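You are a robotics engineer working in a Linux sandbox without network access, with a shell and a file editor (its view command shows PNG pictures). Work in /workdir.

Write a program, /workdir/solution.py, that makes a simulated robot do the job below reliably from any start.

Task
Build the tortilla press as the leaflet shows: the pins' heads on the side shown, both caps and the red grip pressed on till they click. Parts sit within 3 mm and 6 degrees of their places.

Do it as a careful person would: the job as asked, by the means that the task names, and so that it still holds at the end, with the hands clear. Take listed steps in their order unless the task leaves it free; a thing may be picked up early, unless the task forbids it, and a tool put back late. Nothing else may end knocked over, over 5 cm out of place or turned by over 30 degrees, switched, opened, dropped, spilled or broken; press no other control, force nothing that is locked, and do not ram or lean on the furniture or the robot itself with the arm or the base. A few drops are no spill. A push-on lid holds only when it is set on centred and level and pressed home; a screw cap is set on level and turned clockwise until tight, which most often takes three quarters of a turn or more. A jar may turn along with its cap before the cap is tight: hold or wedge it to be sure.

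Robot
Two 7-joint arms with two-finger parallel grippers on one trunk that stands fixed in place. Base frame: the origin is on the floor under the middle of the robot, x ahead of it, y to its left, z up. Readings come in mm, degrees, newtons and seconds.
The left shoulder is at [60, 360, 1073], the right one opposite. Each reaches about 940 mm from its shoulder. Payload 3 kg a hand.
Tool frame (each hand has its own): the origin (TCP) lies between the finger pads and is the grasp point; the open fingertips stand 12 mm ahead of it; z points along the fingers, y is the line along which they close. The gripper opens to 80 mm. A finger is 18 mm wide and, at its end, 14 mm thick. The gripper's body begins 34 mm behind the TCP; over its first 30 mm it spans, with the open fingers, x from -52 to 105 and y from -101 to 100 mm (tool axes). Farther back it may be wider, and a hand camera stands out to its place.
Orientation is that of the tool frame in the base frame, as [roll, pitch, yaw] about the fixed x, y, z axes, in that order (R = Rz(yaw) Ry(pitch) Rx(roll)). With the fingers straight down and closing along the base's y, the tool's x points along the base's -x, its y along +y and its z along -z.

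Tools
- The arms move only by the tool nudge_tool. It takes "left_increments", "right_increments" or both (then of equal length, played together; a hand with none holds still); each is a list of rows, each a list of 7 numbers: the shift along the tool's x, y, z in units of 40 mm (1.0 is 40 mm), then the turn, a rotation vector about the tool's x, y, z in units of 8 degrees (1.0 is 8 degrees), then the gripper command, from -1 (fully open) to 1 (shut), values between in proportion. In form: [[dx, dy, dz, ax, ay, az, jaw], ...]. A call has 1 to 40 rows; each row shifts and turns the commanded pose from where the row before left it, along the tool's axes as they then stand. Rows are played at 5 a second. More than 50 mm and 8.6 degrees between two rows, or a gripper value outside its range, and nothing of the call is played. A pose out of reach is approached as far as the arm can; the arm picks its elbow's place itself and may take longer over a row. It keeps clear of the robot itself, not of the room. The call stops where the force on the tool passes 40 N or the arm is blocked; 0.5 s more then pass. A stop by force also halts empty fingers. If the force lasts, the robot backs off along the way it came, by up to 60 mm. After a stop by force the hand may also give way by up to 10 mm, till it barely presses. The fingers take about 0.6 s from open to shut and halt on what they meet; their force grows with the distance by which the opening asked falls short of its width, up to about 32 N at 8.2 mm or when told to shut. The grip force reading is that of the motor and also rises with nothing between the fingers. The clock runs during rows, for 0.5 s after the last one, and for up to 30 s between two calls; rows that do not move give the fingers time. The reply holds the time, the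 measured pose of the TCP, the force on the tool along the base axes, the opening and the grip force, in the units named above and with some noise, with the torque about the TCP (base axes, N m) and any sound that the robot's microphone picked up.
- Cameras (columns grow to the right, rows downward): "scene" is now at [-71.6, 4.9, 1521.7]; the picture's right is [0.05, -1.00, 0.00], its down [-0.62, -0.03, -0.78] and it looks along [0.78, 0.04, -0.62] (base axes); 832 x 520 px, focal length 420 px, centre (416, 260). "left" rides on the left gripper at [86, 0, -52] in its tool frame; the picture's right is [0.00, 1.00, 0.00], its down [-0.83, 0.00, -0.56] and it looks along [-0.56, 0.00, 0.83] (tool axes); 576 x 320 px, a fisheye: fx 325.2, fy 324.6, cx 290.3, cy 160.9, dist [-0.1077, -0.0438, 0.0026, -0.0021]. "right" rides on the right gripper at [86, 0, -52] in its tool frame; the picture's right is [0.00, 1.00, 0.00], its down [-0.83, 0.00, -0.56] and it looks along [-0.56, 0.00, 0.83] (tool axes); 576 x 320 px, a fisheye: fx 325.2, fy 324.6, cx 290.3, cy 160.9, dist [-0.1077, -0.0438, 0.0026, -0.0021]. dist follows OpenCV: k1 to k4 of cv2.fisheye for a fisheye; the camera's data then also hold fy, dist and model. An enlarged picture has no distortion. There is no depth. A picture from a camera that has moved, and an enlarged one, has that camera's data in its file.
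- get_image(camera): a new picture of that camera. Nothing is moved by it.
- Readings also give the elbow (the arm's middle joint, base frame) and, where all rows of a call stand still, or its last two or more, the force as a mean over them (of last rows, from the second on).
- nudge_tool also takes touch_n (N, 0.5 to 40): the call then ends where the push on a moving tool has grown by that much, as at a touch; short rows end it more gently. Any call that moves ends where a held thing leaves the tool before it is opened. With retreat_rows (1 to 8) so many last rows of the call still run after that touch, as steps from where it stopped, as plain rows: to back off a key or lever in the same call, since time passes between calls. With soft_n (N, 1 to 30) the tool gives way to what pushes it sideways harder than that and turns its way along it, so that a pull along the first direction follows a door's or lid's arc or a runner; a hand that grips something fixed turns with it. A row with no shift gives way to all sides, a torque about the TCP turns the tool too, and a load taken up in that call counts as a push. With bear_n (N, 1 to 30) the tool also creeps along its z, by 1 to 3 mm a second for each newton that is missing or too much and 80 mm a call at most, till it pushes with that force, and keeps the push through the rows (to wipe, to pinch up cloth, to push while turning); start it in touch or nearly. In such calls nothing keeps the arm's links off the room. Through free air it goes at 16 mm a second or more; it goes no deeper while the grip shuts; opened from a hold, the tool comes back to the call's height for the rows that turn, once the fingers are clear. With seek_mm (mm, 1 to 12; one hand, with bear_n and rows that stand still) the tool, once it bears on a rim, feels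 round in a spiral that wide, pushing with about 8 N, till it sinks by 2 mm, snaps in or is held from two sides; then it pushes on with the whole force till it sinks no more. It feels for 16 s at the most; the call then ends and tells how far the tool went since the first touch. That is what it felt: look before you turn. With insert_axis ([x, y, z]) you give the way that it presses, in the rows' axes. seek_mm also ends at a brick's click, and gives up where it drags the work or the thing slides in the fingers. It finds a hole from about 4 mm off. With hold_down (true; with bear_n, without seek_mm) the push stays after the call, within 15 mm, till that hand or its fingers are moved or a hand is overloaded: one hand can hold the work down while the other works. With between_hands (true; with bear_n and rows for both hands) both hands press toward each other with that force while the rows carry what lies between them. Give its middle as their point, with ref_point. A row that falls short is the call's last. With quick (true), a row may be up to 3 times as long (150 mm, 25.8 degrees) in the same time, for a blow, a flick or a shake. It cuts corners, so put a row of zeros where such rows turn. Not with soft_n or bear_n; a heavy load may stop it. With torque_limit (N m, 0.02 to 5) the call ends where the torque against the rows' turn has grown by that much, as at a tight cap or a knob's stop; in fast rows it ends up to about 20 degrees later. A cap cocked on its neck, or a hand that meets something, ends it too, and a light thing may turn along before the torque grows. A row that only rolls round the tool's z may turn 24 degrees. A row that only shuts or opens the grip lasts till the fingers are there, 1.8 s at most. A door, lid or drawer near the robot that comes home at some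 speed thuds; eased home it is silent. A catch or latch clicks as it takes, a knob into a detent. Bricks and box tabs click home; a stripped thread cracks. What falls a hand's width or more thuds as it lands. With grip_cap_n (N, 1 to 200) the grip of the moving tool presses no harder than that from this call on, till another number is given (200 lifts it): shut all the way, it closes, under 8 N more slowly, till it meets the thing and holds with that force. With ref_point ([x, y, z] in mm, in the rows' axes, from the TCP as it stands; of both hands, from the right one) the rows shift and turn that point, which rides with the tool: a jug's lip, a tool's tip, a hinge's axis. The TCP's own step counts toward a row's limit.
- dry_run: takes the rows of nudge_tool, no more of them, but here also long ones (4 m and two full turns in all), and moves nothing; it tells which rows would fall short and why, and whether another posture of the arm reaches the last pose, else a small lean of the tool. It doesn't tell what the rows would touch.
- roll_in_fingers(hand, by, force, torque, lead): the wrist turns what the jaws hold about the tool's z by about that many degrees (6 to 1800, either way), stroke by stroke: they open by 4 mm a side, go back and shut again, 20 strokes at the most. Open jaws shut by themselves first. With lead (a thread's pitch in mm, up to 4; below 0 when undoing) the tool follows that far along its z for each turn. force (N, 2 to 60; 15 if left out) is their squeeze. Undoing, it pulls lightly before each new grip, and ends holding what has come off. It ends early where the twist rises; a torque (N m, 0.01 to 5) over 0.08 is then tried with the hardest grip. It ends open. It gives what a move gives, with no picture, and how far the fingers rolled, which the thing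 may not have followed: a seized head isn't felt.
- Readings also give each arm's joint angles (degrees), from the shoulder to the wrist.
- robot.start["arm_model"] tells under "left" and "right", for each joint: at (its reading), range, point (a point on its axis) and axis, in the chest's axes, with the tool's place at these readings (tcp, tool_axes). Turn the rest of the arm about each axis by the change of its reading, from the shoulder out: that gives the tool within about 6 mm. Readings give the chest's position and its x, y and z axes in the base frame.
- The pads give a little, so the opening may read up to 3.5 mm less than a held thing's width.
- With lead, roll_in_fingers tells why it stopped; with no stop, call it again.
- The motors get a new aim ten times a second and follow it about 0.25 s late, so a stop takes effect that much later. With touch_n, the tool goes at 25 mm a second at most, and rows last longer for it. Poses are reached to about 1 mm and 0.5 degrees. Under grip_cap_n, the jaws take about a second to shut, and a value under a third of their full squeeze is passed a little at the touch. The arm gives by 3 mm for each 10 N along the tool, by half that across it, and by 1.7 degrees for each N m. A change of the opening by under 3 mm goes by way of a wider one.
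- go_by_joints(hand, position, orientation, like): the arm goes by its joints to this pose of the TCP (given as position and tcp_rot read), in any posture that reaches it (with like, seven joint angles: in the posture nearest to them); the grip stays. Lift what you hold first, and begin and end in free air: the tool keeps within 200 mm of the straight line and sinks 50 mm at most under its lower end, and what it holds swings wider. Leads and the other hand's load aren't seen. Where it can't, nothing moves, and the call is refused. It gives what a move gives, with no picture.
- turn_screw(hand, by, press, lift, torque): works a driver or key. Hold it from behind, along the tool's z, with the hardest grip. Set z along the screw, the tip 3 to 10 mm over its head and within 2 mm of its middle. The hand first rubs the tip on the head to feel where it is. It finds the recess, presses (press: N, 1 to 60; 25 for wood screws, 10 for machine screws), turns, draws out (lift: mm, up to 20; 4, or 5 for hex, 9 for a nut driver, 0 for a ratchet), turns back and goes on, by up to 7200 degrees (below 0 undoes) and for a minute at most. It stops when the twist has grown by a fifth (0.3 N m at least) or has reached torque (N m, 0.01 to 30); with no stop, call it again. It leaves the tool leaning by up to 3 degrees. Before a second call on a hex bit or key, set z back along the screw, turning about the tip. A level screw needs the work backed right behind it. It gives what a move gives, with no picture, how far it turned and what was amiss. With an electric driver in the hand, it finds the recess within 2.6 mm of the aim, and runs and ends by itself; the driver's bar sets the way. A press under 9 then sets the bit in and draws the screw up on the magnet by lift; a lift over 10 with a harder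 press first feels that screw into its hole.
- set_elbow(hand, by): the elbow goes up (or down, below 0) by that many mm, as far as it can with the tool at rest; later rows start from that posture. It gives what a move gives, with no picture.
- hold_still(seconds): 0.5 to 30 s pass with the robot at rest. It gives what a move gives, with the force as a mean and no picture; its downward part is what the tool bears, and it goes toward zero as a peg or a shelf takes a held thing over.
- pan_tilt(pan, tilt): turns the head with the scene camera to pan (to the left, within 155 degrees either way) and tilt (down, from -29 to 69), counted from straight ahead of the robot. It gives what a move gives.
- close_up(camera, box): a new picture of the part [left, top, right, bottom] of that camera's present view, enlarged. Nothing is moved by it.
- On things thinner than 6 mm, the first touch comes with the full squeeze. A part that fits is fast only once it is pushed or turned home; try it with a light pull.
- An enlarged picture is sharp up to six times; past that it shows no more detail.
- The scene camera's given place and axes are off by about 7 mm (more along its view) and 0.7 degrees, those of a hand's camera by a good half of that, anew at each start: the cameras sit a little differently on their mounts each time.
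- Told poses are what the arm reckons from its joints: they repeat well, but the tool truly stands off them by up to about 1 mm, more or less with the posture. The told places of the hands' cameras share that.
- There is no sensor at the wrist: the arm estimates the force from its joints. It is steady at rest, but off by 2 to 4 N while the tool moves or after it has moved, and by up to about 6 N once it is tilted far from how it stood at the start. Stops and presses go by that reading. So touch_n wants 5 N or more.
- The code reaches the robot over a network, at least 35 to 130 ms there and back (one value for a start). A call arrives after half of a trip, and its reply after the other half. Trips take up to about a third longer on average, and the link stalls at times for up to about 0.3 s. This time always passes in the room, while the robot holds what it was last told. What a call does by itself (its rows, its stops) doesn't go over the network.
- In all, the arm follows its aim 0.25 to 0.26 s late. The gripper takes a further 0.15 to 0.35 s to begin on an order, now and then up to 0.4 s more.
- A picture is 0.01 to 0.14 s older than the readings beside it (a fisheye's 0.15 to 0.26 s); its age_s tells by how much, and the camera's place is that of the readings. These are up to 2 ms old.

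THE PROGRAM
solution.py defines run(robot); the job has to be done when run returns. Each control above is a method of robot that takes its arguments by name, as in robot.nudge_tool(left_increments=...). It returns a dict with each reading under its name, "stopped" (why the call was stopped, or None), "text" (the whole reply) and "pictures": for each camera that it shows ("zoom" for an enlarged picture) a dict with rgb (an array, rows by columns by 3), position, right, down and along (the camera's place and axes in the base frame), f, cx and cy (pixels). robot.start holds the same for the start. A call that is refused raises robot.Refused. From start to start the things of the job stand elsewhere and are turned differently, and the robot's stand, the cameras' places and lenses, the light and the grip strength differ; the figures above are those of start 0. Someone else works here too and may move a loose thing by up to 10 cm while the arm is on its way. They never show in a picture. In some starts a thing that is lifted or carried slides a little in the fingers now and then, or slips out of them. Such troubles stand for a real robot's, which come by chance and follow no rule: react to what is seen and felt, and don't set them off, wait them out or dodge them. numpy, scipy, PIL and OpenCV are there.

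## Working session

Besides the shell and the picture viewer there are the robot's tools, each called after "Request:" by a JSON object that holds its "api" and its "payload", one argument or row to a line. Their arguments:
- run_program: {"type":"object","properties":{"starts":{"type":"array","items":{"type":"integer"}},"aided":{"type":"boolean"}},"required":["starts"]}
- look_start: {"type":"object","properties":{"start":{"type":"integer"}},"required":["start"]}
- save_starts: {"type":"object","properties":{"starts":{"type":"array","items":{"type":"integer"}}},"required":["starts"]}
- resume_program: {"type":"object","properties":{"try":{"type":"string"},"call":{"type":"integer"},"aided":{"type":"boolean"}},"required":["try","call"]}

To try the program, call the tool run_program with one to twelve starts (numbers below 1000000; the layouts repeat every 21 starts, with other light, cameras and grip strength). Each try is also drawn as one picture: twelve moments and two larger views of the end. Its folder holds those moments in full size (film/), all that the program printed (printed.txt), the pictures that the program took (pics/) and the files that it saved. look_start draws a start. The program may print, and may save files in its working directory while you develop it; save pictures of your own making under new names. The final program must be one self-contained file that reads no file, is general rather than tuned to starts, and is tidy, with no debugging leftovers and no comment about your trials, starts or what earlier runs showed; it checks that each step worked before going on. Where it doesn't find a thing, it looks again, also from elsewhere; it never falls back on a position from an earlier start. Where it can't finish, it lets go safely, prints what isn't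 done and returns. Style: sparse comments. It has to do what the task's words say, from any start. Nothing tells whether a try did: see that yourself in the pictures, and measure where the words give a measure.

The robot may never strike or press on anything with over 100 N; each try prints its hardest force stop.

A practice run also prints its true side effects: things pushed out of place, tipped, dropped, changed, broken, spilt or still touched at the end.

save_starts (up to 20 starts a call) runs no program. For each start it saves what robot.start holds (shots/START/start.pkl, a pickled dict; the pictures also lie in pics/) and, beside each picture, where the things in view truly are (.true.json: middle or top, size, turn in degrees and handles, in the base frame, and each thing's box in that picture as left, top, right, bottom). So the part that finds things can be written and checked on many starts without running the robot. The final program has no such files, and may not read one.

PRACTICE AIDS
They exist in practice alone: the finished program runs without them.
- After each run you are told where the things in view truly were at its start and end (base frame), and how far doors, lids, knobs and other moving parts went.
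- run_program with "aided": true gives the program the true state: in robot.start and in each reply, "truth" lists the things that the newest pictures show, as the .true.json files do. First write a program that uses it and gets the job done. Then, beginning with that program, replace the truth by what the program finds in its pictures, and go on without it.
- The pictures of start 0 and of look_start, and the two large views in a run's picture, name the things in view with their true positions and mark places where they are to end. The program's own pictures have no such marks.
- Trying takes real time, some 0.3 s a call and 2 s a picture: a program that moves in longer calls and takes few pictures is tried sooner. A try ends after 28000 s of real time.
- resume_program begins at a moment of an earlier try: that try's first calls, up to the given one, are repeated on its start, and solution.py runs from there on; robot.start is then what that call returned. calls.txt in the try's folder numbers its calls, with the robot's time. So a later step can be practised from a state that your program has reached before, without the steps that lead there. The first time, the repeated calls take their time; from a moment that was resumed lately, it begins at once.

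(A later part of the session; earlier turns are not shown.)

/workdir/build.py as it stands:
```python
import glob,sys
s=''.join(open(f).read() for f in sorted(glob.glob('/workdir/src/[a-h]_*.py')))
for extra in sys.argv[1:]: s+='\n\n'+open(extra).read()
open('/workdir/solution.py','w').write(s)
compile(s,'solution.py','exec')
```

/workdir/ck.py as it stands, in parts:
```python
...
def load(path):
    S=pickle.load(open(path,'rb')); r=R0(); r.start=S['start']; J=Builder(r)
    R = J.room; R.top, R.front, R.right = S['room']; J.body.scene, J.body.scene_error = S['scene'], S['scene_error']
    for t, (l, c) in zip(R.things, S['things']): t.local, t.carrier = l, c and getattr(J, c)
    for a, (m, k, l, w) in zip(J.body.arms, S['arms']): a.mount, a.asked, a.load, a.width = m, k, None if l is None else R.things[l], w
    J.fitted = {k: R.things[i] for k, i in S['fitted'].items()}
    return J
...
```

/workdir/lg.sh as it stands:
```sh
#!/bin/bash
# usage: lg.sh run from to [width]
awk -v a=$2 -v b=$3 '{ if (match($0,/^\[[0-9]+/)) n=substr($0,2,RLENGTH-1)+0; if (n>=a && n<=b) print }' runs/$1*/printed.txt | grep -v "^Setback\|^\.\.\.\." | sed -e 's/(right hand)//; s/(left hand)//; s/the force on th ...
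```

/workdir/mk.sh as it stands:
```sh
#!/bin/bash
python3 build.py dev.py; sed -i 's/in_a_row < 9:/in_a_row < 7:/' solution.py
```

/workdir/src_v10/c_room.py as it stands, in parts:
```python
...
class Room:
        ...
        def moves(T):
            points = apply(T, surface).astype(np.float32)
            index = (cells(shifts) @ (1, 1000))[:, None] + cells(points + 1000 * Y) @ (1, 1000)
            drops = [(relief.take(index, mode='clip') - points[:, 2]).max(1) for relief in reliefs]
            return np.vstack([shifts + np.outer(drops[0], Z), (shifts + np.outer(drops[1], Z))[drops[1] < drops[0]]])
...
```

Request:
{"api": "run_program", "payload": {
  "starts": [7,13,14,15],
  "aided": true
}}

```text
start 7: the program ran to its end; ended at 246 s after 97 calls; force stops 0; side effects: none; picture: runs/045_start7/film.png
truly, at the start (base frame, mm): press base middle [796.0, 15.0, 970.0], turned -1.0 degrees; top plate middle [657.0, 247.0, 940.0], turned 104.0 degrees; pressure block middle [595.0, 437.0, 930.0], turned -129.0 degrees; press lever middle [791.0, -124.0, 926.0], turned -174.0 degrees; pivot pin middle [783.0, -258.0, 930.0], turned 78.0 degrees; pivot pin middle [838.0, -269.0, 930.0], turned 78.0 degrees; lever grip middle [582.0, -146.0, 929.0], turned 180.0 degrees; pin cap middle [657.0, -294.0, 924.0], turned 26.0 degrees; pin cap middle [561.0, -354.0, 924.0], turned 10.0 degrees; tortilla press leaflet middle [879.0, 360.0, 1048.0], turned -90.0 degrees
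truly, at the end (base frame, mm): press base middle [796.0, 15.0, 970.0], turned -1.0 degrees; top plate middle [779.0, 15.0, 973.0], turned -1.0 degrees; pressure block middle [595.0, 437.0, 930.0], turned -129.0 degrees; press lever middle [791.0, -124.0, 926.0], turned -174.0 degrees; pivot pin middle [783.0, -258.0, 930.0], turned 78.0 degrees; pivot pin middle [838.0, -269.0, 930.0], turned 78.0 degrees; lever grip middle [582.0, -146.0, 929.0], turned 180.0 degrees; pin cap middle [657.0, -294.0, 924.0], turned 26.0 degrees; pin cap middle [561.0, -354.0, 924.0], turned 10.0 degrees; pin rest middle [807.0, -277.0, 923.0], turned -102.0 degrees; tortilla press leaflet middle [879.0, 360.0, 1048.0], turned -90.0 degrees; wrap drawer middle [685.0, -124.0, 756.0], slid to 0.0 (shut 0.0, open 357.0)
truly, parts that move: wrap drawer slides from 0 (shut) to 357 (open) mm: 0 at the start, 0 to 0 on the way, 0 at the end; baking tool drawer slides from 0 (shut) to 357 (open) mm: 0 at the start, 0 to 0 on the way, 0 at the end
......................................................................................................................................................................................
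.......................................................................................................................................................................................................
.......................................................................................................................................................................................................
.......................................................................................................................................................................................................
.......................................................................................................................................................................................................
.......................................................................................................................................................................................................
.......................................................................................................................................................................................................
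.......................................................................................................................................................................................................
.......................................................................................................................................................................................................
.......................................................................................................................................................................................................
.......................................................................................................................................................................................................
.......................................................................................................................................................................................................

[97 246s] END 1 ['27 dropped plate', '27 the plate has slipped out of the hand', '58 dropped plate'] pp 0.9 cpu 119

start 13: the program ran to its end; ended at 187 s after 88 calls; force stops 0; side effects: none; picture: runs/045_start13/film.png
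truly, at the start (base frame, mm): press base middle [822.0, -22.0, 970.0], turned -6.0 degrees; top plate middle [765.0, 238.0, 940.0], turned -96.0 degrees; pressure block middle [740.0, 470.0, 930.0], turned -12.0 degrees; press lever middle [798.0, -172.0, 926.0], turned 177.0 degrees; pivot pin middle [783.0, -332.0, 930.0], turned 104.0 degrees; pivot pin middle [837.0, -318.0, 930.0], turned 104.0 degrees; lever grip middle [690.0, -240.0, 929.0], turned -166.0 degrees; pin cap middle [647.0, -299.0, 924.0], turned -22.0 degrees; pin cap middle [691.0, -409.0, 924.0], turned 10.0 degrees; pin rest middle [813.0, -338.0, 923.0], turned -76.0 degrees; tortilla press leaflet middle [979.0, 310.0, 1048.0], turned -90.0 degrees
truly, at the end (base frame, mm): press base middle [739.0, -24.0, 970.0], turned -1.0 degrees; top plate middle [721.0, -23.0, 973.0], turned 0.0 degrees; pressure block middle [740.0, 470.0, 930.0], turned -12.0 degrees; press lever middle [798.0, -172.0, 926.0], turned 177.0 degrees; pivot pin middle [783.0, -332.0, 930.0], turned 104.0 degrees; pivot pin middle [837.0, -318.0, 930.0], turned 104.0 degrees; lever grip middle [690.0, -240.0, 929.0], turned -166.0 degrees; pin cap middle [647.0, -299.0, 924.0], turned -22.0 degrees; pin cap middle [691.0, -409.0, 924.0], turned 10.0 degrees; pin rest middle [813.0, -338.0, 923.0], turned -76.0 degrees; wrap drawer middle [785.0, -174.0, 756.0], slid to 0.0 (shut 0.0, open 357.0)
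truly, parts that move: wrap drawer slides from 0 (shut) to 357 (open) mm: 0 at the start, 0 to 0 on the way, 0 at the end; baking tool drawer slides from 0 (shut) to 357 (open) mm: 0 at the start, 0 to 0 on the way, 0 at the end
til
.......................................................................................................................................................................................................
.......................................................................................................................................................................................................
.......................................................................................................................................................................................................
.......................................................................................................................................................................................................
.......................................................................................................................................................................................................
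.......................................................................................................................................................................................................
.......................................................................................................................................................................................................
.......................................................................................................................................................................................................
.......................................................................................................................................................................................................
.......................................................................................................................................................................................................
.......................................................................................................................................................................................................
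.......................................................................................................................................................................................................

[88 187s] END 1 ['43 dropped plate', '43 the plate has slipped out of the hand'] pp 0.8 cpu 61

start 14: the program ran to its end; ended at 203 s after 93 calls; force stops 0; side effects: none; picture: runs/045_start14/film.png
truly, at the start (base frame, mm): press base middle [775.0, 21.0, 970.0], turned 178.0 degrees; top plate middle [605.0, 257.0, 940.0], turned 99.0 degrees; pressure block middle [669.0, 453.0, 930.0], turned -158.0 degrees; press lever middle [797.0, -135.0, 926.0], turned 179.0 degrees; pivot pin middle [745.0, -284.0, 930.0], turned 52.0 degrees; pivot pin middle [789.0, -318.0, 930.0], turned 52.0 degrees; lever grip middle [572.0, -123.0, 929.0], turned -179.0 degrees; pin cap middle [637.0, -165.0, 924.0], turned 14.0 degrees; pin cap middle [631.0, -339.0, 924.0], turned 37.0 degrees; pin rest middle [758.0, -312.0, 923.0], turned -128.0 degrees
truly, at the end (base frame, mm): press base middle [775.0, 21.0, 970.0], turned 178.0 degrees; top plate middle [794.0, 21.0, 973.0], turned 178.0 degrees; pressure block middle [669.0, 453.0, 930.0], turned -158.0 degrees; press lever middle [797.0, -135.0, 926.0], turned 179.0 degrees; pivot pin middle [745.0, -284.0, 930.0], turned 52.0 degrees; pivot pin middle [789.0, -318.0, 930.0], turned 52.0 degrees; lever grip middle [572.0, -123.0, 929.0], turned -179.0 degrees; pin cap middle [637.0, -165.0, 924.0], turned 14.0 degrees; pin cap middle [631.0, -339.0, 924.0], turned 37.0 degrees; pin rest middle [758.0, -312.0, 923.0], turned -128.0 degrees; tortilla press leaflet middle [880.0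, 375.0, 1048.0], turned -91.0 degrees; wrap drawer middle [685.0, -124.0, 756.0], slid to 0.0 (shut 0.0, open 357.0)
truly, parts that move: wrap drawer slides from 0 (shut) to 357 (open) mm: 0 at the start, 0 to 0 on the way, 0 at the end; baking tool drawer slides from 0 (shut) to 357 (open) mm: 0 at the start, 0 to 0 on the way, 0 at the end
.......................................................................................................................................................................................
.......................................................................................................................................................................................................
.......................................................................................................................................................................................................
.......................................................................................................................................................................................................
.......................................................................................................................................................................................................
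.......................................................................................................................................................................................................
.......................................................................................................................................................................................................
.......................................................................................................................................................................................................
.......................................................................................................................................................................................................
.......................................................................................................................................................................................................
.......................................................................................................................................................................................................
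.......................................................................................................................................................................................................

[93 203s] END 1 ['28 dropped plate', '58 dropped plate', '58 the plate has slipped out of the hand'] pp 1.2 cpu 46

start 15: the program ran to its end; ended at 554 s after 265 calls; force stops 0; side effects: none; picture: runs/045_start15/film.png
truly, at the start (base frame, mm): press base middle [755.0, 22.0, 970.0], turned 5.0 degrees; top plate middle [644.0, 267.0, 940.0], turned -69.0 degrees; pressure block middle [664.0, 503.0, 930.0], turned -172.0 degrees; press lever middle [759.0, -127.0, 926.0], turned 179.0 degrees; pivot pin middle [720.0, -308.0, 930.0], turned 102.0 degrees; pivot pin middle [774.0, -296.0, 930.0], turned 102.0 degrees; lever grip middle [617.0, -197.0, 929.0], turned 165.0 degrees; pin cap middle [621.0, -260.0, 924.0], turned -35.0 degrees; pin cap middle [573.0, -279.0, 924.0], turned -6.0 degrees; pin rest middle [750.0, -315.0, 923.0], turned -78.0 degrees; tortilla press leaflet middle [885.0, 365.0, 1048.0], turned -89.0 degrees
truly, at the end (base frame, mm): press base middle [755.0, 22.0, 970.0], turned 5.0 degrees; top plate middle [738.0, 16.0, 973.0], turned 2.0 degrees; pressure block middle [664.0, 503.0, 930.0], turned -172.0 degrees; press lever middle [759.0, -127.0, 926.0], turned 179.0 degrees; pivot pin middle [720.0, -308.0, 930.0], turned 102.0 degrees; pivot pin middle [774.0, -296.0, 930.0], turned 102.0 degrees; lever grip middle [617.0, -197.0, 929.0], turned 165.0 degrees; pin cap middle [621.0, -260.0, 924.0], turned -35.0 degrees; pin cap middle [573.0, -279.0, 924.0], turned -6.0 degrees; pin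 rest middle [750.0, -315.0, 923.0], turned -78.0 degrees; wrap drawer middle [685.0, -124.0, 756.0], slid to 0.0 (shut 0.0, open 357.0); tortilla press leaflet middle [885.0, 365.0, 1048.0], turned -89.0 degrees
truly, parts that move: wrap drawer slides from 0 (shut) to 357 (open) mm: 0 at the start, 0 to 0 on the way, 0 at the end; baking tool drawer slides from 0 (shut) to 357 (open) mm: 0 at the start, 0 to 0 on the way, 0 at the end
..............................
.......................................................................................................................................................................................................
.......................................................................................................................................................................................................
.......................................................................................................................................................................................................
.......................................................................................................................................................................................................
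.......................................................................................................................................................................................................
.......................................................................................................................................................................................................
.......................................................................................................................................................................................................
.......................................................................................................................................................................................................
.......................................................................................................................................................................................................
.......................................................................................................................................................................................................
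.......................................................................................................................................................................................................

[265 554s] END 1 ['27 dropped plate', '27 the plate has slipped out of the hand', '49 the plate has slipped out of the hand', '93 the plate is held badly', '123 dropped plate', '123 the plate has slipped out of the hand', '165 the plate is held badly'] pp 4.6 cpu 167
```

```bash
cd /workdir; printf '\n\n' > dev.cfg; echo "{'plate':2, 'low pin':0.9,'low cap':0.9,'high pin':0.9,'high cap':0.9}" > odds.cfg; sed -i "s/print(('.' \* 199 + '\\\\n') \* 12); say('END'/print((' ' * 199 + '\\\\n') * 12); say('END'/" dev.py; grep -c "' ' \* 199" dev.py; ./mk.sh
```

```text
1
```

Request:
{"api": "run_program", "payload": {
  "starts": [15,16,17,18],
  "aided": true
}}

```text
start 15: the program ran to its end; ended at 1019 s after 465 calls; force stops 0; side effects: none; picture: runs/046_start15/film.png
truly, at the start (base frame, mm): press base middle [755.0, 22.0, 970.0], turned 5.0 degrees; top plate middle [644.0, 267.0, 940.0], turned -69.0 degrees; pressure block middle [664.0, 503.0, 930.0], turned -172.0 degrees; press lever middle [759.0, -127.0, 926.0], turned 179.0 degrees; pivot pin middle [720.0, -308.0, 930.0], turned 102.0 degrees; pivot pin middle [774.0, -296.0, 930.0], turned 102.0 degrees; lever grip middle [617.0, -197.0, 929.0], turned 165.0 degrees; pin cap middle [621.0, -260.0, 924.0], turned -35.0 degrees; pin cap middle [573.0, -279.0, 924.0], turned -6.0 degrees; pin rest middle [750.0, -315.0, 923.0], turned -78.0 degrees; tortilla press leaflet middle [885.0, 365.0, 1048.0], turned -89.0 degrees
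truly, at the end (base frame, mm): press base middle [644.0, 61.0, 970.0], turned -1.0 degrees; top plate middle [628.0, 61.0, 973.0], turned -2.0 degrees; pressure block middle [699.0, 58.0, 983.0], turned 177.0 degrees; press lever middle [631.0, 61.0, 1009.0], turned -3.0 degrees; pivot pin middle [671.0, -259.0, 922.0], turned 25.0 degrees; pivot pin middle [536.0, 60.0, 977.0], turned -2.0 degrees; lever grip middle [617.0, -195.0, 929.0], turned 168.0 degrees; pin cap middle [621.0, -260.0, 924.0], turned -35.0 degrees; pin cap middle [537.0, 107.0, 977.0], turned 178.0 degrees
truly, parts that move: wrap drawer slides from 0 (shut) to 357 (open) mm: 0 at the start, 0 to 0 on the way, 0 at the end; baking tool drawer slides from 0 (shut) to 357 (open) mm: 0 at the start, 0 to 0 on the way, 0 at the end
                                                                                                                                                                                             
                                                                                                                                                                                                       
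                                                                                                                                                                                                       
                                                                                                                                                                                                       
                                                                                                                                                                                                       
                                                                                                                                                                                                       
                                                                                                                                                                                                       
                                                                                                                                                                                                       
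                                                                                                                                                                                                       
                                                                                                                                                                                                       

[465 1019s] END 5 ['28 dropped plate', '28 the plate has slipped out of the hand', '54 dropped plate', '54 the plate has slipped out of the hand', '218 dropped low cap', '218 the cap has slipped out of the hand', '372 the pin has slipped out of the hand', '388 the pin is not where it was', '405 the pin is not where it was', '421 the pin is not where it was', '440 the pin is not where it was', '453 the pin is not where it was', '464 the pin is not where it was'] pp 2.0 lp 1.5 lc 1.1 bb 2.0 ll 2.2 cpu 290

start 16: the program ran to its end; ended at 722 s after 361 calls; force stops 1, the hardest at 40 N; side effects: none; picture: runs/046_start16/film.png
truly, at the start (base frame, mm): press base middle [841.0, -30.0, 970.0], turned 2.0 degrees; top plate middle [616.0, 301.0, 940.0], turned -50.0 degrees; pressure block middle [554.0, 101.0, 930.0], turned -108.0 degrees; press lever middle [769.0, -169.0, 926.0], turned 178.0 degrees; pivot pin middle [790.0, -333.0, 930.0], turned 92.0 degrees; pivot pin middle [846.0, -331.0, 930.0], turned 92.0 degrees; lever grip middle [708.0, -234.0, 929.0], turned -167.0 degrees; pin cap middle [585.0, -290.0, 924.0], turned -28.0 degrees; pin cap middle [635.0, -345.0, 924.0], turned 16.0 degrees
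truly, at the end (base frame, mm): press base middle [652.0, -30.0, 970.0], turned 0.0 degrees; top plate middle [635.0, -30.0, 973.0], turned 0.0 degrees; pressure block middle [706.0, -30.0, 983.0], turned -180.0 degrees; press lever middle [641.0, -29.0, 1009.0], turned 4.0 degrees; pivot pin middle [757.0, -33.0, 1008.0], turned 0.0 degrees; pivot pin middle [543.0, -34.0, 977.0], turned -180.0 degrees; lever grip middle [499.0, -30.0, 1009.0], turned -27.0 degrees; pin cap middle [757.0, 14.0, 1008.0], turned 0.0 degrees; pin cap middle [543.0, 13.0, 977.0], turned 0.0 degrees
truly, parts that move: wrap drawer slides from 0 (shut) to 357 (open) mm: 0 at the start, 0 to 0 on the way, 0 at the end; baking tool drawer slides from 0 (shut) to 357 (open) mm: 0 at the start, 0 to 0 on the way, 0 at the end
                                                                                                                            
                                                                                                                                                                                                       
                                                                                                                                                                                                       
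                                                                                                                                                                                                       
                                                                                                                                                                                                       
                                                                                                                                                                                                       
                                                                                                                                                                                                       
                                                                                                                                                                                                       
                                                                                                                                                                                                       
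                                                                                                                                                                                                       
                                                                                                                                                                                                       
                                                                                                                                                                                                       

[361 722s] END 8 ['23 the base met something', '62 dropped plate', '62 the plate has slipped out of the hand'] pp 0.9 lp 0.6 lc 0.4 bb 0.3 ll 1.1 hp 0.4 hc 0.0 gg 0.9 cpu 91

start 17: the program ran to its end; ended at 755 s after 391 calls; force stops 0; side effects: none; picture: runs/046_start17/film.png
truly, at the start (base frame, mm): press base middle [811.0, 135.0, 970.0], turned -2.0 degrees; top plate middle [616.0, 406.0, 940.0], turned -79.0 degrees; pressure block middle [708.0, 676.0, 930.0], turned -100.0 degrees; press lever middle [775.0, -26.0, 926.0], turned 176.0 degrees; pivot pin middle [803.0, -201.0, 930.0], turned 94.0 degrees; pivot pin middle [859.0, -197.0, 930.0], turned 94.0 degrees; lever grip middle [738.0, -112.0, 929.0], turned 166.0 degrees; pin cap middle [589.0, -54.0, 924.0], turned -25.0 degrees; pin cap middle [606.0, -107.0, 924.0], turned 18.0 degrees; pin rest middle [832.0, -212.0, 923.0], turned -86.0 degrees
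truly, at the end (base frame, mm): press base middle [647.0, 165.0, 970.0], turned 0.0 degrees; top plate middle [630.0, 166.0, 973.0], turned 0.0 degrees; pressure block middle [701.0, 165.0, 983.0], turned -1.0 degrees; press lever middle [637.0, 165.0, 1009.0], turned -4.0 degrees; pivot pin middle [538.0, 163.0, 977.0], turned 0.0 degrees; pivot pin middle [752.0, 161.0, 1008.0], turned 0.0 degrees; lever grip middle [495.0, 165.0, 1009.0], turned -73.0 degrees; pin cap middle [538.0, 209.0, 977.0], turned 0.0 degrees; pin cap middle [753.0, 207.0, 1008.0], turned -1.0 degrees; fridge door middle [351.0, -719.0, 1262.0], turned to 0.0 degrees (shut 0.0, open 112.0)
truly, parts that move: fridge door turns from 0 (shut) to 112 (open) degrees: 0 at the start, 0 to 0 on the way, 0 at the end; wrap drawer slides from 0 (shut) to 357 (open) mm: 0 at the start, 0 to 0 on the way, 0 at the end; baking tool drawer slides from 0 (shut) to 357 (open) mm: 0 at the start, 0 to 0 on the way, 0 at the end
                                                                                                                                                                                          
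                                                                                                                                                                                                       
                                                                                                                                                                                                       
                                                                                                                                                                                                       
                                                                                                                                                                                                       
                                                                                                                                                                                                       
                                                                                                                                                                                                       
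                                                                                                                                                                                                       
                                                                                                                                                                                                       
                                                                                                                                                                                                       
                                                                                                                                                                                                       

[391 755s] END 8 ['27 dropped plate', '27 the plate has slipped out of the hand', '54 dropped plate', '54 the plate has slipped out of the hand', '143 dropped low cap', '143 the cap has slipped out of the hand', '195 the block is not where it was'] pp 1.3 lp 0.3 lc 0.4 bb 0.4 ll 0.8 hp 0.3 hc 1.0 gg 1.2 cpu 85

start 18: the program ran to its end; ended at 545 s after 236 calls; force stops 0; side effects: none; picture: runs/046_start18/film.png
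truly, at the start (base frame, mm): press base middle [808.0, -21.0, 970.0], turned -6.0 degrees; top plate middle [650.0, 270.0, 940.0], turned 169.0 degrees; pressure block middle [704.0, 480.0, 930.0], turned -26.0 degrees; press lever middle [728.0, -166.0, 926.0], turned 177.0 degrees; pivot pin middle [719.0, -369.0, 930.0], turned 127.0 degrees; pivot pin middle [763.0, -335.0, 930.0], turned 127.0 degrees; lever grip middle [595.0, -254.0, 929.0], turned -178.0 degrees; pin cap middle [611.0, -298.0, 924.0], turned -18.0 degrees; pin cap middle [629.0, -417.0, 924.0], turned -10.0 degrees; tortilla press leaflet middle [879.0, 310.0, 1048.0], turned -90.0 degrees; pin rest middle [749.0, -363.0, 923.0], turned -53.0 degrees
truly, at the end (base frame, mm): press base middle [808.0, -21.0, 970.0], turned -6.0 degrees; top plate middle [777.0, 86.0, 978.0], turned -15.0 degrees; pressure block middle [704.0, 480.0, 930.0], turned -26.0 degrees; press lever middle [728.0, -166.0, 926.0], turned 177.0 degrees; pivot pin middle [719.0, -369.0, 930.0], turned 127.0 degrees; pivot pin middle [763.0, -335.0, 930.0], turned 127.0 degrees; lever grip middle [595.0, -254.0, 929.0], turned -178.0 degrees; pin cap middle [611.0, -298.0, 924.0], turned -18.0 degrees; pin cap middle [629.0, -417.0, 924.0], turned -10.0 degrees
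truly, parts that move: wrap drawer slides from 0 (shut) to 357 (open) mm: 0 at the start, 0 to 0 on the way, 0 at the end; baking tool drawer slides from 0 (shut) to 357 (open) mm: 0 at the start, 0 to 0 on the way, 0 at the end
                                                                                                 
                                                                                                                                                                                                       
                                                                                                                                                                                                       
                                                                                                                                                                                                       
                                                                                                                                                                                                       
                                                                                                                                                                                                       
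                                                                                                                                                                                                       
                                                                                                                                                                                                       
                                                                                                                                                                                                       
                                                                                                                                                                                                       
                                                                                                                                                                                                       

[236 545s] END 0 ['28 dropped plate', '28 the plate has slipped out of the hand', '43 there is no way to bring the plate to its pl', '82 there is no way to bring the plate to its pl', '121 there is no way to bring the plate to its pl', '160 there is no way to bring the plate to its pl', '197 there is no way to bring the plate to its pl', '235 there is no way to bring the plate to its pl']  cpu 286
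```

```bash
cd /workdir; ./lg.sh 046_start15 355 422 140 | grep -v "match_propped\|^\[[0-9]* [0-9]*s\] \(leaflet\|base\|plate\|block\|lever\|grip\|rest\|top\) \|fit refit\|measure\| error " | awk '/match pin/{n++; s=s" "$5; next} {if (n) print "   pin merits" s; n=0; s=""; print}' | cut -c1-220 | head -90
```

```text
[355 668s] let_go right base 130
[358 673s] STEP high pin cpu 100
[358 673s] pick right pin
[359 675s] go_by_joints [30.3 29.9 9.2 66.5 -4.2 84.1 39.7] like [ 48.9 30.7 -18.1 66.3 9.6 84.5 33.2] got [ 47.1 30.4 -15.4 66.3 8.1 84.5 3
[360 681s] inspect right pin 14
   pin merits 0.79 0.36
[361 681s] -> [ 718.6 -307.5 930.9] 103.5 err [-0.3 -0.9 0.9] yaw -38 tilt 90
[362 684s] inspect right pin 5
   pin merits 0.86
[363 684s] -> [ 719.2 -307.7 931. ] 103.4 err [ 0.2 -1.1 1. ] yaw -38 tilt 90
[368 692s] nudge 11 t8 r [ 729.7 -348.7 934.5] F[ 0.2 0.2 -0.4] w33.3 
[371 697s] holds pin w 20.8 [-40.6 0. 12.6] joints [ 8.9 30.1 -12.7 93.5 20.3 62.1 -116.1]
[371 697s] slide_in right high pin -2.5 -7
[372 701s] nudge 32 r [ 647.8 -219.7 993.2] F[ 1.4 -0.3 -0.6] w0.0 stopped in row 17 : the held thing left the tool; the comm
[372 701s] SETBACK the right hand did not get to its place (stopped in row 17 : the held thing left the tool; the commanded pose is now the 
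[372 701s] DRIFT right [ 18.3 12.4 -7.6 115.8 16.9 48.5 -97.2] planned [ 20.8 31.6 0. 85.8 10.7 51.2 -74.7] gap 80
[372 701s] free_hands
[372 701s] SETBACK the pin has slipped out of the hand
[372 701s] let_go right
[375 708s] overview
[379 708s] cap [538.2 107.5 977.2] -91 err [1.2 0.5 0.2] yaw 1 tilt 90
[379 708s] cap [ 617.3 -262. 925.1] -121 err [-3.7 -2. 1.1] yaw 4 tilt 90
[379 708s] pin [536.9 60.5 977.5] 89 err [0.9 0.2 0.5] yaw 1 tilt 90
[379 708s] pin [ 663.7 -262.3 923.1] 123 err [-7.1 -3.6 1.1] yaw 8 tilt 94
[379 708s] review
[379 708s] locate base
[380 715s] inspect left base 25 0.7
[381 715s] match base 0.76 [-2.7 -1.2 0.1] [-0. 0.5 -0.4]
[383 715s] -> [642.4 59.9 914.7] -1.5 err [-1.1 -1. 0.9] yaw -1 tilt 0
[383 715s] STEP high pin cpu 105
[383 715s] pick right pin
[385 728s] inspect right pin 14
   pin merits 0.51 0.36 0.37 0.33 0.69 0.27 0.32 0.36 0.31 0.58 0.57 0.47 0.43 0.46
[386 728s] -> [ 671.2 -258.2 922.1] 117.8 err [0.3 0.5 0.1] yaw 3 tilt 94
[387 749s] inspect right pin 5
   pin merits 0.45
[388 749s] SETBACK the pin is not where it was
[388 749s] free_hands
[388 749s] let_go right
[391 757s] overview
[395 757s] cap [536. 106.6 978.1] -91 err [-1. -0.4 1.1] yaw 1 tilt 90
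[395 757s] cap [ 617.3 -262. 925.1] -121 err [-3.7 -2. 1.1] yaw 4 tilt 90
[395 757s] pin [534.4 59.8 978.3] 89 err [-1.6 -0.5 1.3] yaw 1 tilt 90
[395 757s] pin [ 671.2 -258.2 922.1] 118 err [0.3 0.5 0.1] yaw 3 tilt 94
[395 757s] review
[395 757s] locate base
[396 762s] inspect left base 25 0.7
[397 762s] match base 0.81 [ 0.3 -0. 0.1] [ 0. 0.2 -0.1]
[399 762s] -> [642.5 59.9 914.6] -1.5 err [-1. -1.1 0.8] yaw -1 tilt 0
[399 762s] STEP high pin cpu 131
[399 762s] pick right pin
[401 776s] inspect right pin 14
   pin merits 0.52 0.37 0.37 0.35 0.35 0.38 0.27 0.27 0.34 0.42 0.50 0.31 0.62 0.42
[402 776s] -> [ 640. -190.7 945.9] -65.6 err [-31.1 68.6 23.7] yaw -1 tilt 94
[404 805s] inspect right pin 5
   pin merits 0.19
[405 805s] SETBACK the pin is not where it was
[405 805s] free_hands
[405 805s] let_go right
[408 814s] overview
[412 814s] cap [536. 106.5 978.1] -91 err [-1. -0.5 1.1] yaw 1 tilt 90
[412 814s] cap [ 617.3 -262. 925.1] -121 err [-3.7 -2. 1.1] yaw 4 tilt 90
[412 814s] pin [534.4 60. 978.3] 89 err [-1.6 -0.4 1.3] yaw 1 tilt 90
[412 814s] pin [ 664.5 -262.9 923. ] 124 err [-6.3 -4.2 1. ] yaw 9 tilt 94
[412 814s] review
[412 814s] locate base
[413 820s] inspect left base 25 0.7
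[414 820s] match base 0.79 [0.1 0.2 0.2] [-0. 0.3 -0. ]
[416 820s] -> [642.5 60.1 914.8] -1.5 err [-0.9 -0.8 1. ] yaw -1 tilt 0
[416 820s] STEP high pin cpu 157
[416 820s] pick right pin
[418 833s] inspect right pin 14
   pin merits 0.42 0.35 0.41 0.36 0.71 0.42 0.28 0.25
[419 833s] -> [ 671.1 -258. 922.1] 117.9 err [0.3 0.7 0.1] yaw 3 tilt 94
[420 837s] inspect right pin 5
   pin merits 0.42
[421 837s] SETBACK the pin is not where it was
[421 837s] free_hands
[421 837s] let_go right
```

```bash
cd /workdir; ./lg.sh 046_start16 12 40 200 | grep -v "^\[[0-9]* [0-9]*s\] \(leaflet\|lever\|grip\|rest\|top\|cap\|pin\) " | head -50
```

```text
[13 14s] -> [841. -30.5 914.7] 1.9 err [ 0.1 -0.4 0.9] yaw -0 tilt 0
[13 14s] base [841. -30.5 914.7] 2 err [ 0.1 -0.4 0.9] yaw -0 tilt 0
[13 14s] plate [613.3 301.5 914.8] -49 err [-2.7 0.6 -0.2] yaw 1 tilt 0
[13 14s] block [552.6 100.8 929.8] 72 err [-1.4 -0.2 -0.2] yaw -0 tilt 0
[13 14s] STEP plate cpu 12
[13 14s] slide_base 2.886579864025407e-15 -30.45571322635587
[14 26s] inspect right base 10
[15 26s] match base 0.78 [ 0.4 0.3 -0.1] [0. 0.1 0.1]
[16 26s] -> [841.2 -30.5 915.1] 1.9 err [ 0.5 -0.5 1.3] yaw -0 tilt 0
[18 31s] nudge 12 t8 r [732.8 -34.4 979.9] F[ 0.1 -1.3 1. ] w80.1 
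[21 36s] nudge 40 r [715.8 -33.8 979.6] F[-3.5 -2.1 -0.1] w66.1 stopped in row 5 : the force on the tool passed its limit 
[21 36s] let_go right
[23 40s] SETBACK the base met something
[23 40s] free_hands
[23 40s] let_go right
[26 48s] overview
[30 48s] base [824.6 -30.5 915.1] 2 err [-0.5 0.5 1.3] yaw -0 tilt 0
[30 48s] plate [613.3 301.5 914.8] -49 err [-2.7 0.6 -0.2] yaw 1 tilt 0
[30 48s] block [552.6 100.8 929.8] 72 err [-1.4 -0.2 -0.2] yaw -0 tilt 0
[30 48s] STEP plate cpu 15
[30 48s] slide_base -7.105427357601002e-15 -30.458779894808135
[31 54s] inspect right base 10
[32 54s] match base 0.76 [ 0.3 -0.3 -0.5] [-0. 0.2 0.6]
[33 54s] -> [825.1 -31. 914.9] 2.1 err [ 0.4 -0.2 1.1] yaw 0 tilt 0
[36 60s] nudge 12 t8 r [716.4 -34.2 979.9] F[ 1. -1.2 1.3] w78.0 
[39 72s] nudge 40 r [537. -30.6 983.6] F[ 8. -2. 5.8] w66.1 
[39 72s] let_go right
```

```bash
cd /workdir; python3 vf.py 046_start15 386 388 402 419 421 438; ./lg.sh 046_start16 18 21 400 | tail -3; python3 - <<'E'
import pickle,numpy as np
np.set_printoptions(precision=2,suppress=True,linewidth=200)
m,mv=pickle.load(open('runs/046_start16/moves.pkl','rb'))
for n,b,k,a,s in mv:
    if 18<=n<=21 or n==39: print(n,s,b[1][1][:3,3],a[1][1][:3,3],b[1][0],a[1][0]); print(np.array(k['right_increments'])[:6])
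E
grep -n "stops\|hardest\|force" runs/046_start16/printed.txt | head
```

```text
[18 31s] nudge 12 t8 r [732.8 -34.4 979.9] F[ 0.1 -1.3 1. ] w80.1 
[21 36s] nudge 40 r [715.8 -33.8 979.6] F[-3.5 -2.1 -0.1] w66.1 stopped in row 5 : the force on the tool passed its limit 
[21 36s] let_go right
18 None [ 732.6  -34.3 1029. ] [732.8 -34.4 979.9] [24.6 40.5  1.9 65.1 -1.2 74.6 24.5] [24.5 42.   1.9 69.8 -1.3 68.4 24.6]
[[-0.    0.    0.05 -0.    0.   -0.   -1.  ]
 [-0.    0.    0.11 -0.    0.   -0.   -1.  ]
 [-0.    0.    0.11 -0.    0.   -0.   -1.  ]
 [-0.    0.    0.11 -0.    0.   -0.   -1.  ]
 [-0.    0.    0.11 -0.    0.   -0.   -1.  ]
 [-0.    0.    0.11 -0.    0.   -0.   -1.  ]]
19 None [732.8 -34.4 979.9] [732.7 -34.3 980. ] [24.5 42.   1.9 69.8 -1.3 68.4 24.6] [24.5 42.   1.9 69.8 -1.3 68.4 24.6]
[[ 0.  0.  0. -0.  0. -0.  1.]]
20 None [732.7 -34.3 980. ] [732.7 -34.3 980. ] [24.5 42.   1.9 69.8 -1.3 68.4 24.6] [24.5 42.   1.9 69.8 -1.3 68.4 24.6]
[[ 0.  0.  0.  0. -0.  0.  1.]
 [ 0.  0.  0.  0. -0.  0.  1.]
 [ 0.  0.  0.  0. -0.  0.  1.]]
21 stopped in row 5 (right hand): the force on the tool passed its limit at 40 N (the readings are from after the stop); the commanded pose is now the measured one [732.7 -34.3 980. ] [715.8 -33.8 979.6] [24.5 42.   1.9 69.8 -1.3 68.4 24.6] [24.9 38.5  2.1 75.7 -1.2 66.  25.3]
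[[ 0.15  0.01 -0.09  0.   -0.01 -0.    1.  ]
 [ 0.12  0.01  0.    0.    0.    0.01  1.  ]
 [ 0.12  0.01  0.    0.    0.    0.01  1.  ]
 [ 0.12  0.01  0.    0.    0.    0.01  1.  ]
 [ 0.12  0.01  0.    0.    0.    0.01  1.  ]
 [ 0.12  0.01  0.    0.    0.    0.01  1.  ]]
39 None [716.4 -35.2 979.7] [537.  -30.6 983.6] [23.3 38.5  4.2 75.7 -2.9 66.1 25.8] [ 27.6  11.    7.3 118.   -1.9  51.   35.9]
[[ 0.15  0.04 -0.11 -0.01 -0.02  0.03  1.  ]
 [ 0.12  0.01  0.    0.    0.    0.01  1.  ]
 [ 0.12  0.01  0.    0.    0.    0.01  1.  ]
 [ 0.12  0.01  0.    0.    0.    0.01  1.  ]
 [ 0.12  0.01  0.    0.    0.    0.01  1.  ]
 [ 0.12  0.01  0.    0.    0.    0.01  1.  ]]
30:[21 36s]   nudge 40  r [715.8 -33.8 979.6] F[-3.5 -2.1 -0.1] w66.1 stopped in row 5 (right hand): the force on the tool passed its limit 
125:[93 194s]   nudge 21 {'touch_n': 8} l [641.4 -30.8 991.2] F[-2.2 -0.2 -6.3] w31.8 stopped in row 16 (left hand): the force on the tool changed by as muc
132:[100 210s]   nudge 40 {'touch_n': 8} l [ 638.5  -29.9 1014.9] F[ 2.6  0.4 -7. ] w31.8 stopped in row 39 (left hand): the force on the tool changed by as muc
140:[109 231s]   nudge 21 {'touch_n': 8} l [638.5 -30.1 984. ] F[-0.2  0.6 -5.9] w31.8 stopped in row 21 (left hand): the force on the tool changed by as muc
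205:[150 324s]   nudge 17 {'touch_n': 6} r [593.6 153.  930.2] F[ 1.  -0.1  2.9] w21.0 stopped in row 17 (right hand): the force on the tool changed by as mu
220:[171 373s]   nudge 28 {'touch_n': 6} r [541.6 -95.3 983.6] F[-0.2 -3.5  0.9] w0.0 stopped in row 27 (right hand): the force on the tool changed by as mu
314:[242 492s]   nudge 16 {'touch_n': 6} r [ 638.5  -30.7 1012. ] F[-0.5 -0.9  0.9] w31.8 stopped in row 11 (right hand): the force on the tool changed by as mu
361:[283 580s]   nudge 18 {'touch_n': 6} r [599.3 151.7 928.7] F[ 0.1 -2.3  0.5] w20.6 stopped in row 18 (right hand): the force on the tool changed by as muTraceback (most recent call last):
  File "/workdir/vf.py", line 31, in <module>
    if im is None: im=cv2.imread(picfile(run,n))[...,::-1].copy()
                                 ~~~~~~~^^^^^^^
  File "/workdir/vf.py", line 10, in picfile
    return dict(zip(calls[::-1],files[::-1]))[n]
           ~~~~~~~~~~~~~~~~~~~~~~~~~~~~~~~~~~^^^
KeyError: 438
```

View /workdir/pics/a.png

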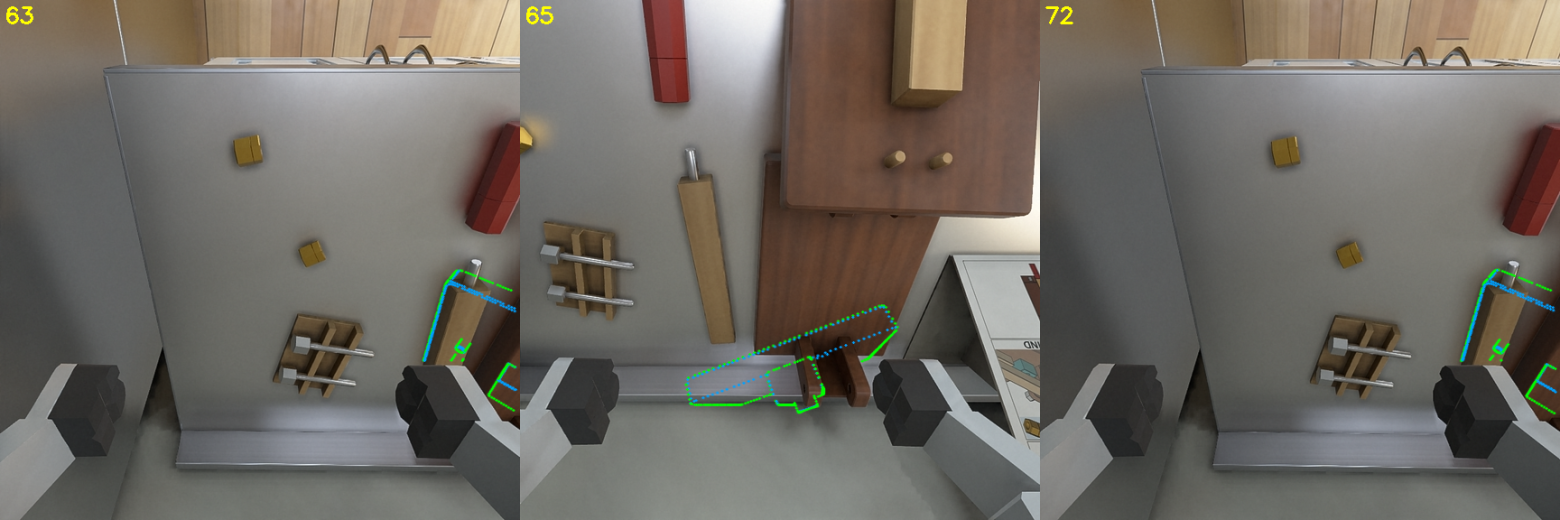

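```bash
cd /workdir; python3 vf.py 046_start15 386 388 402 419 421 405
```

```text
(no output)
```

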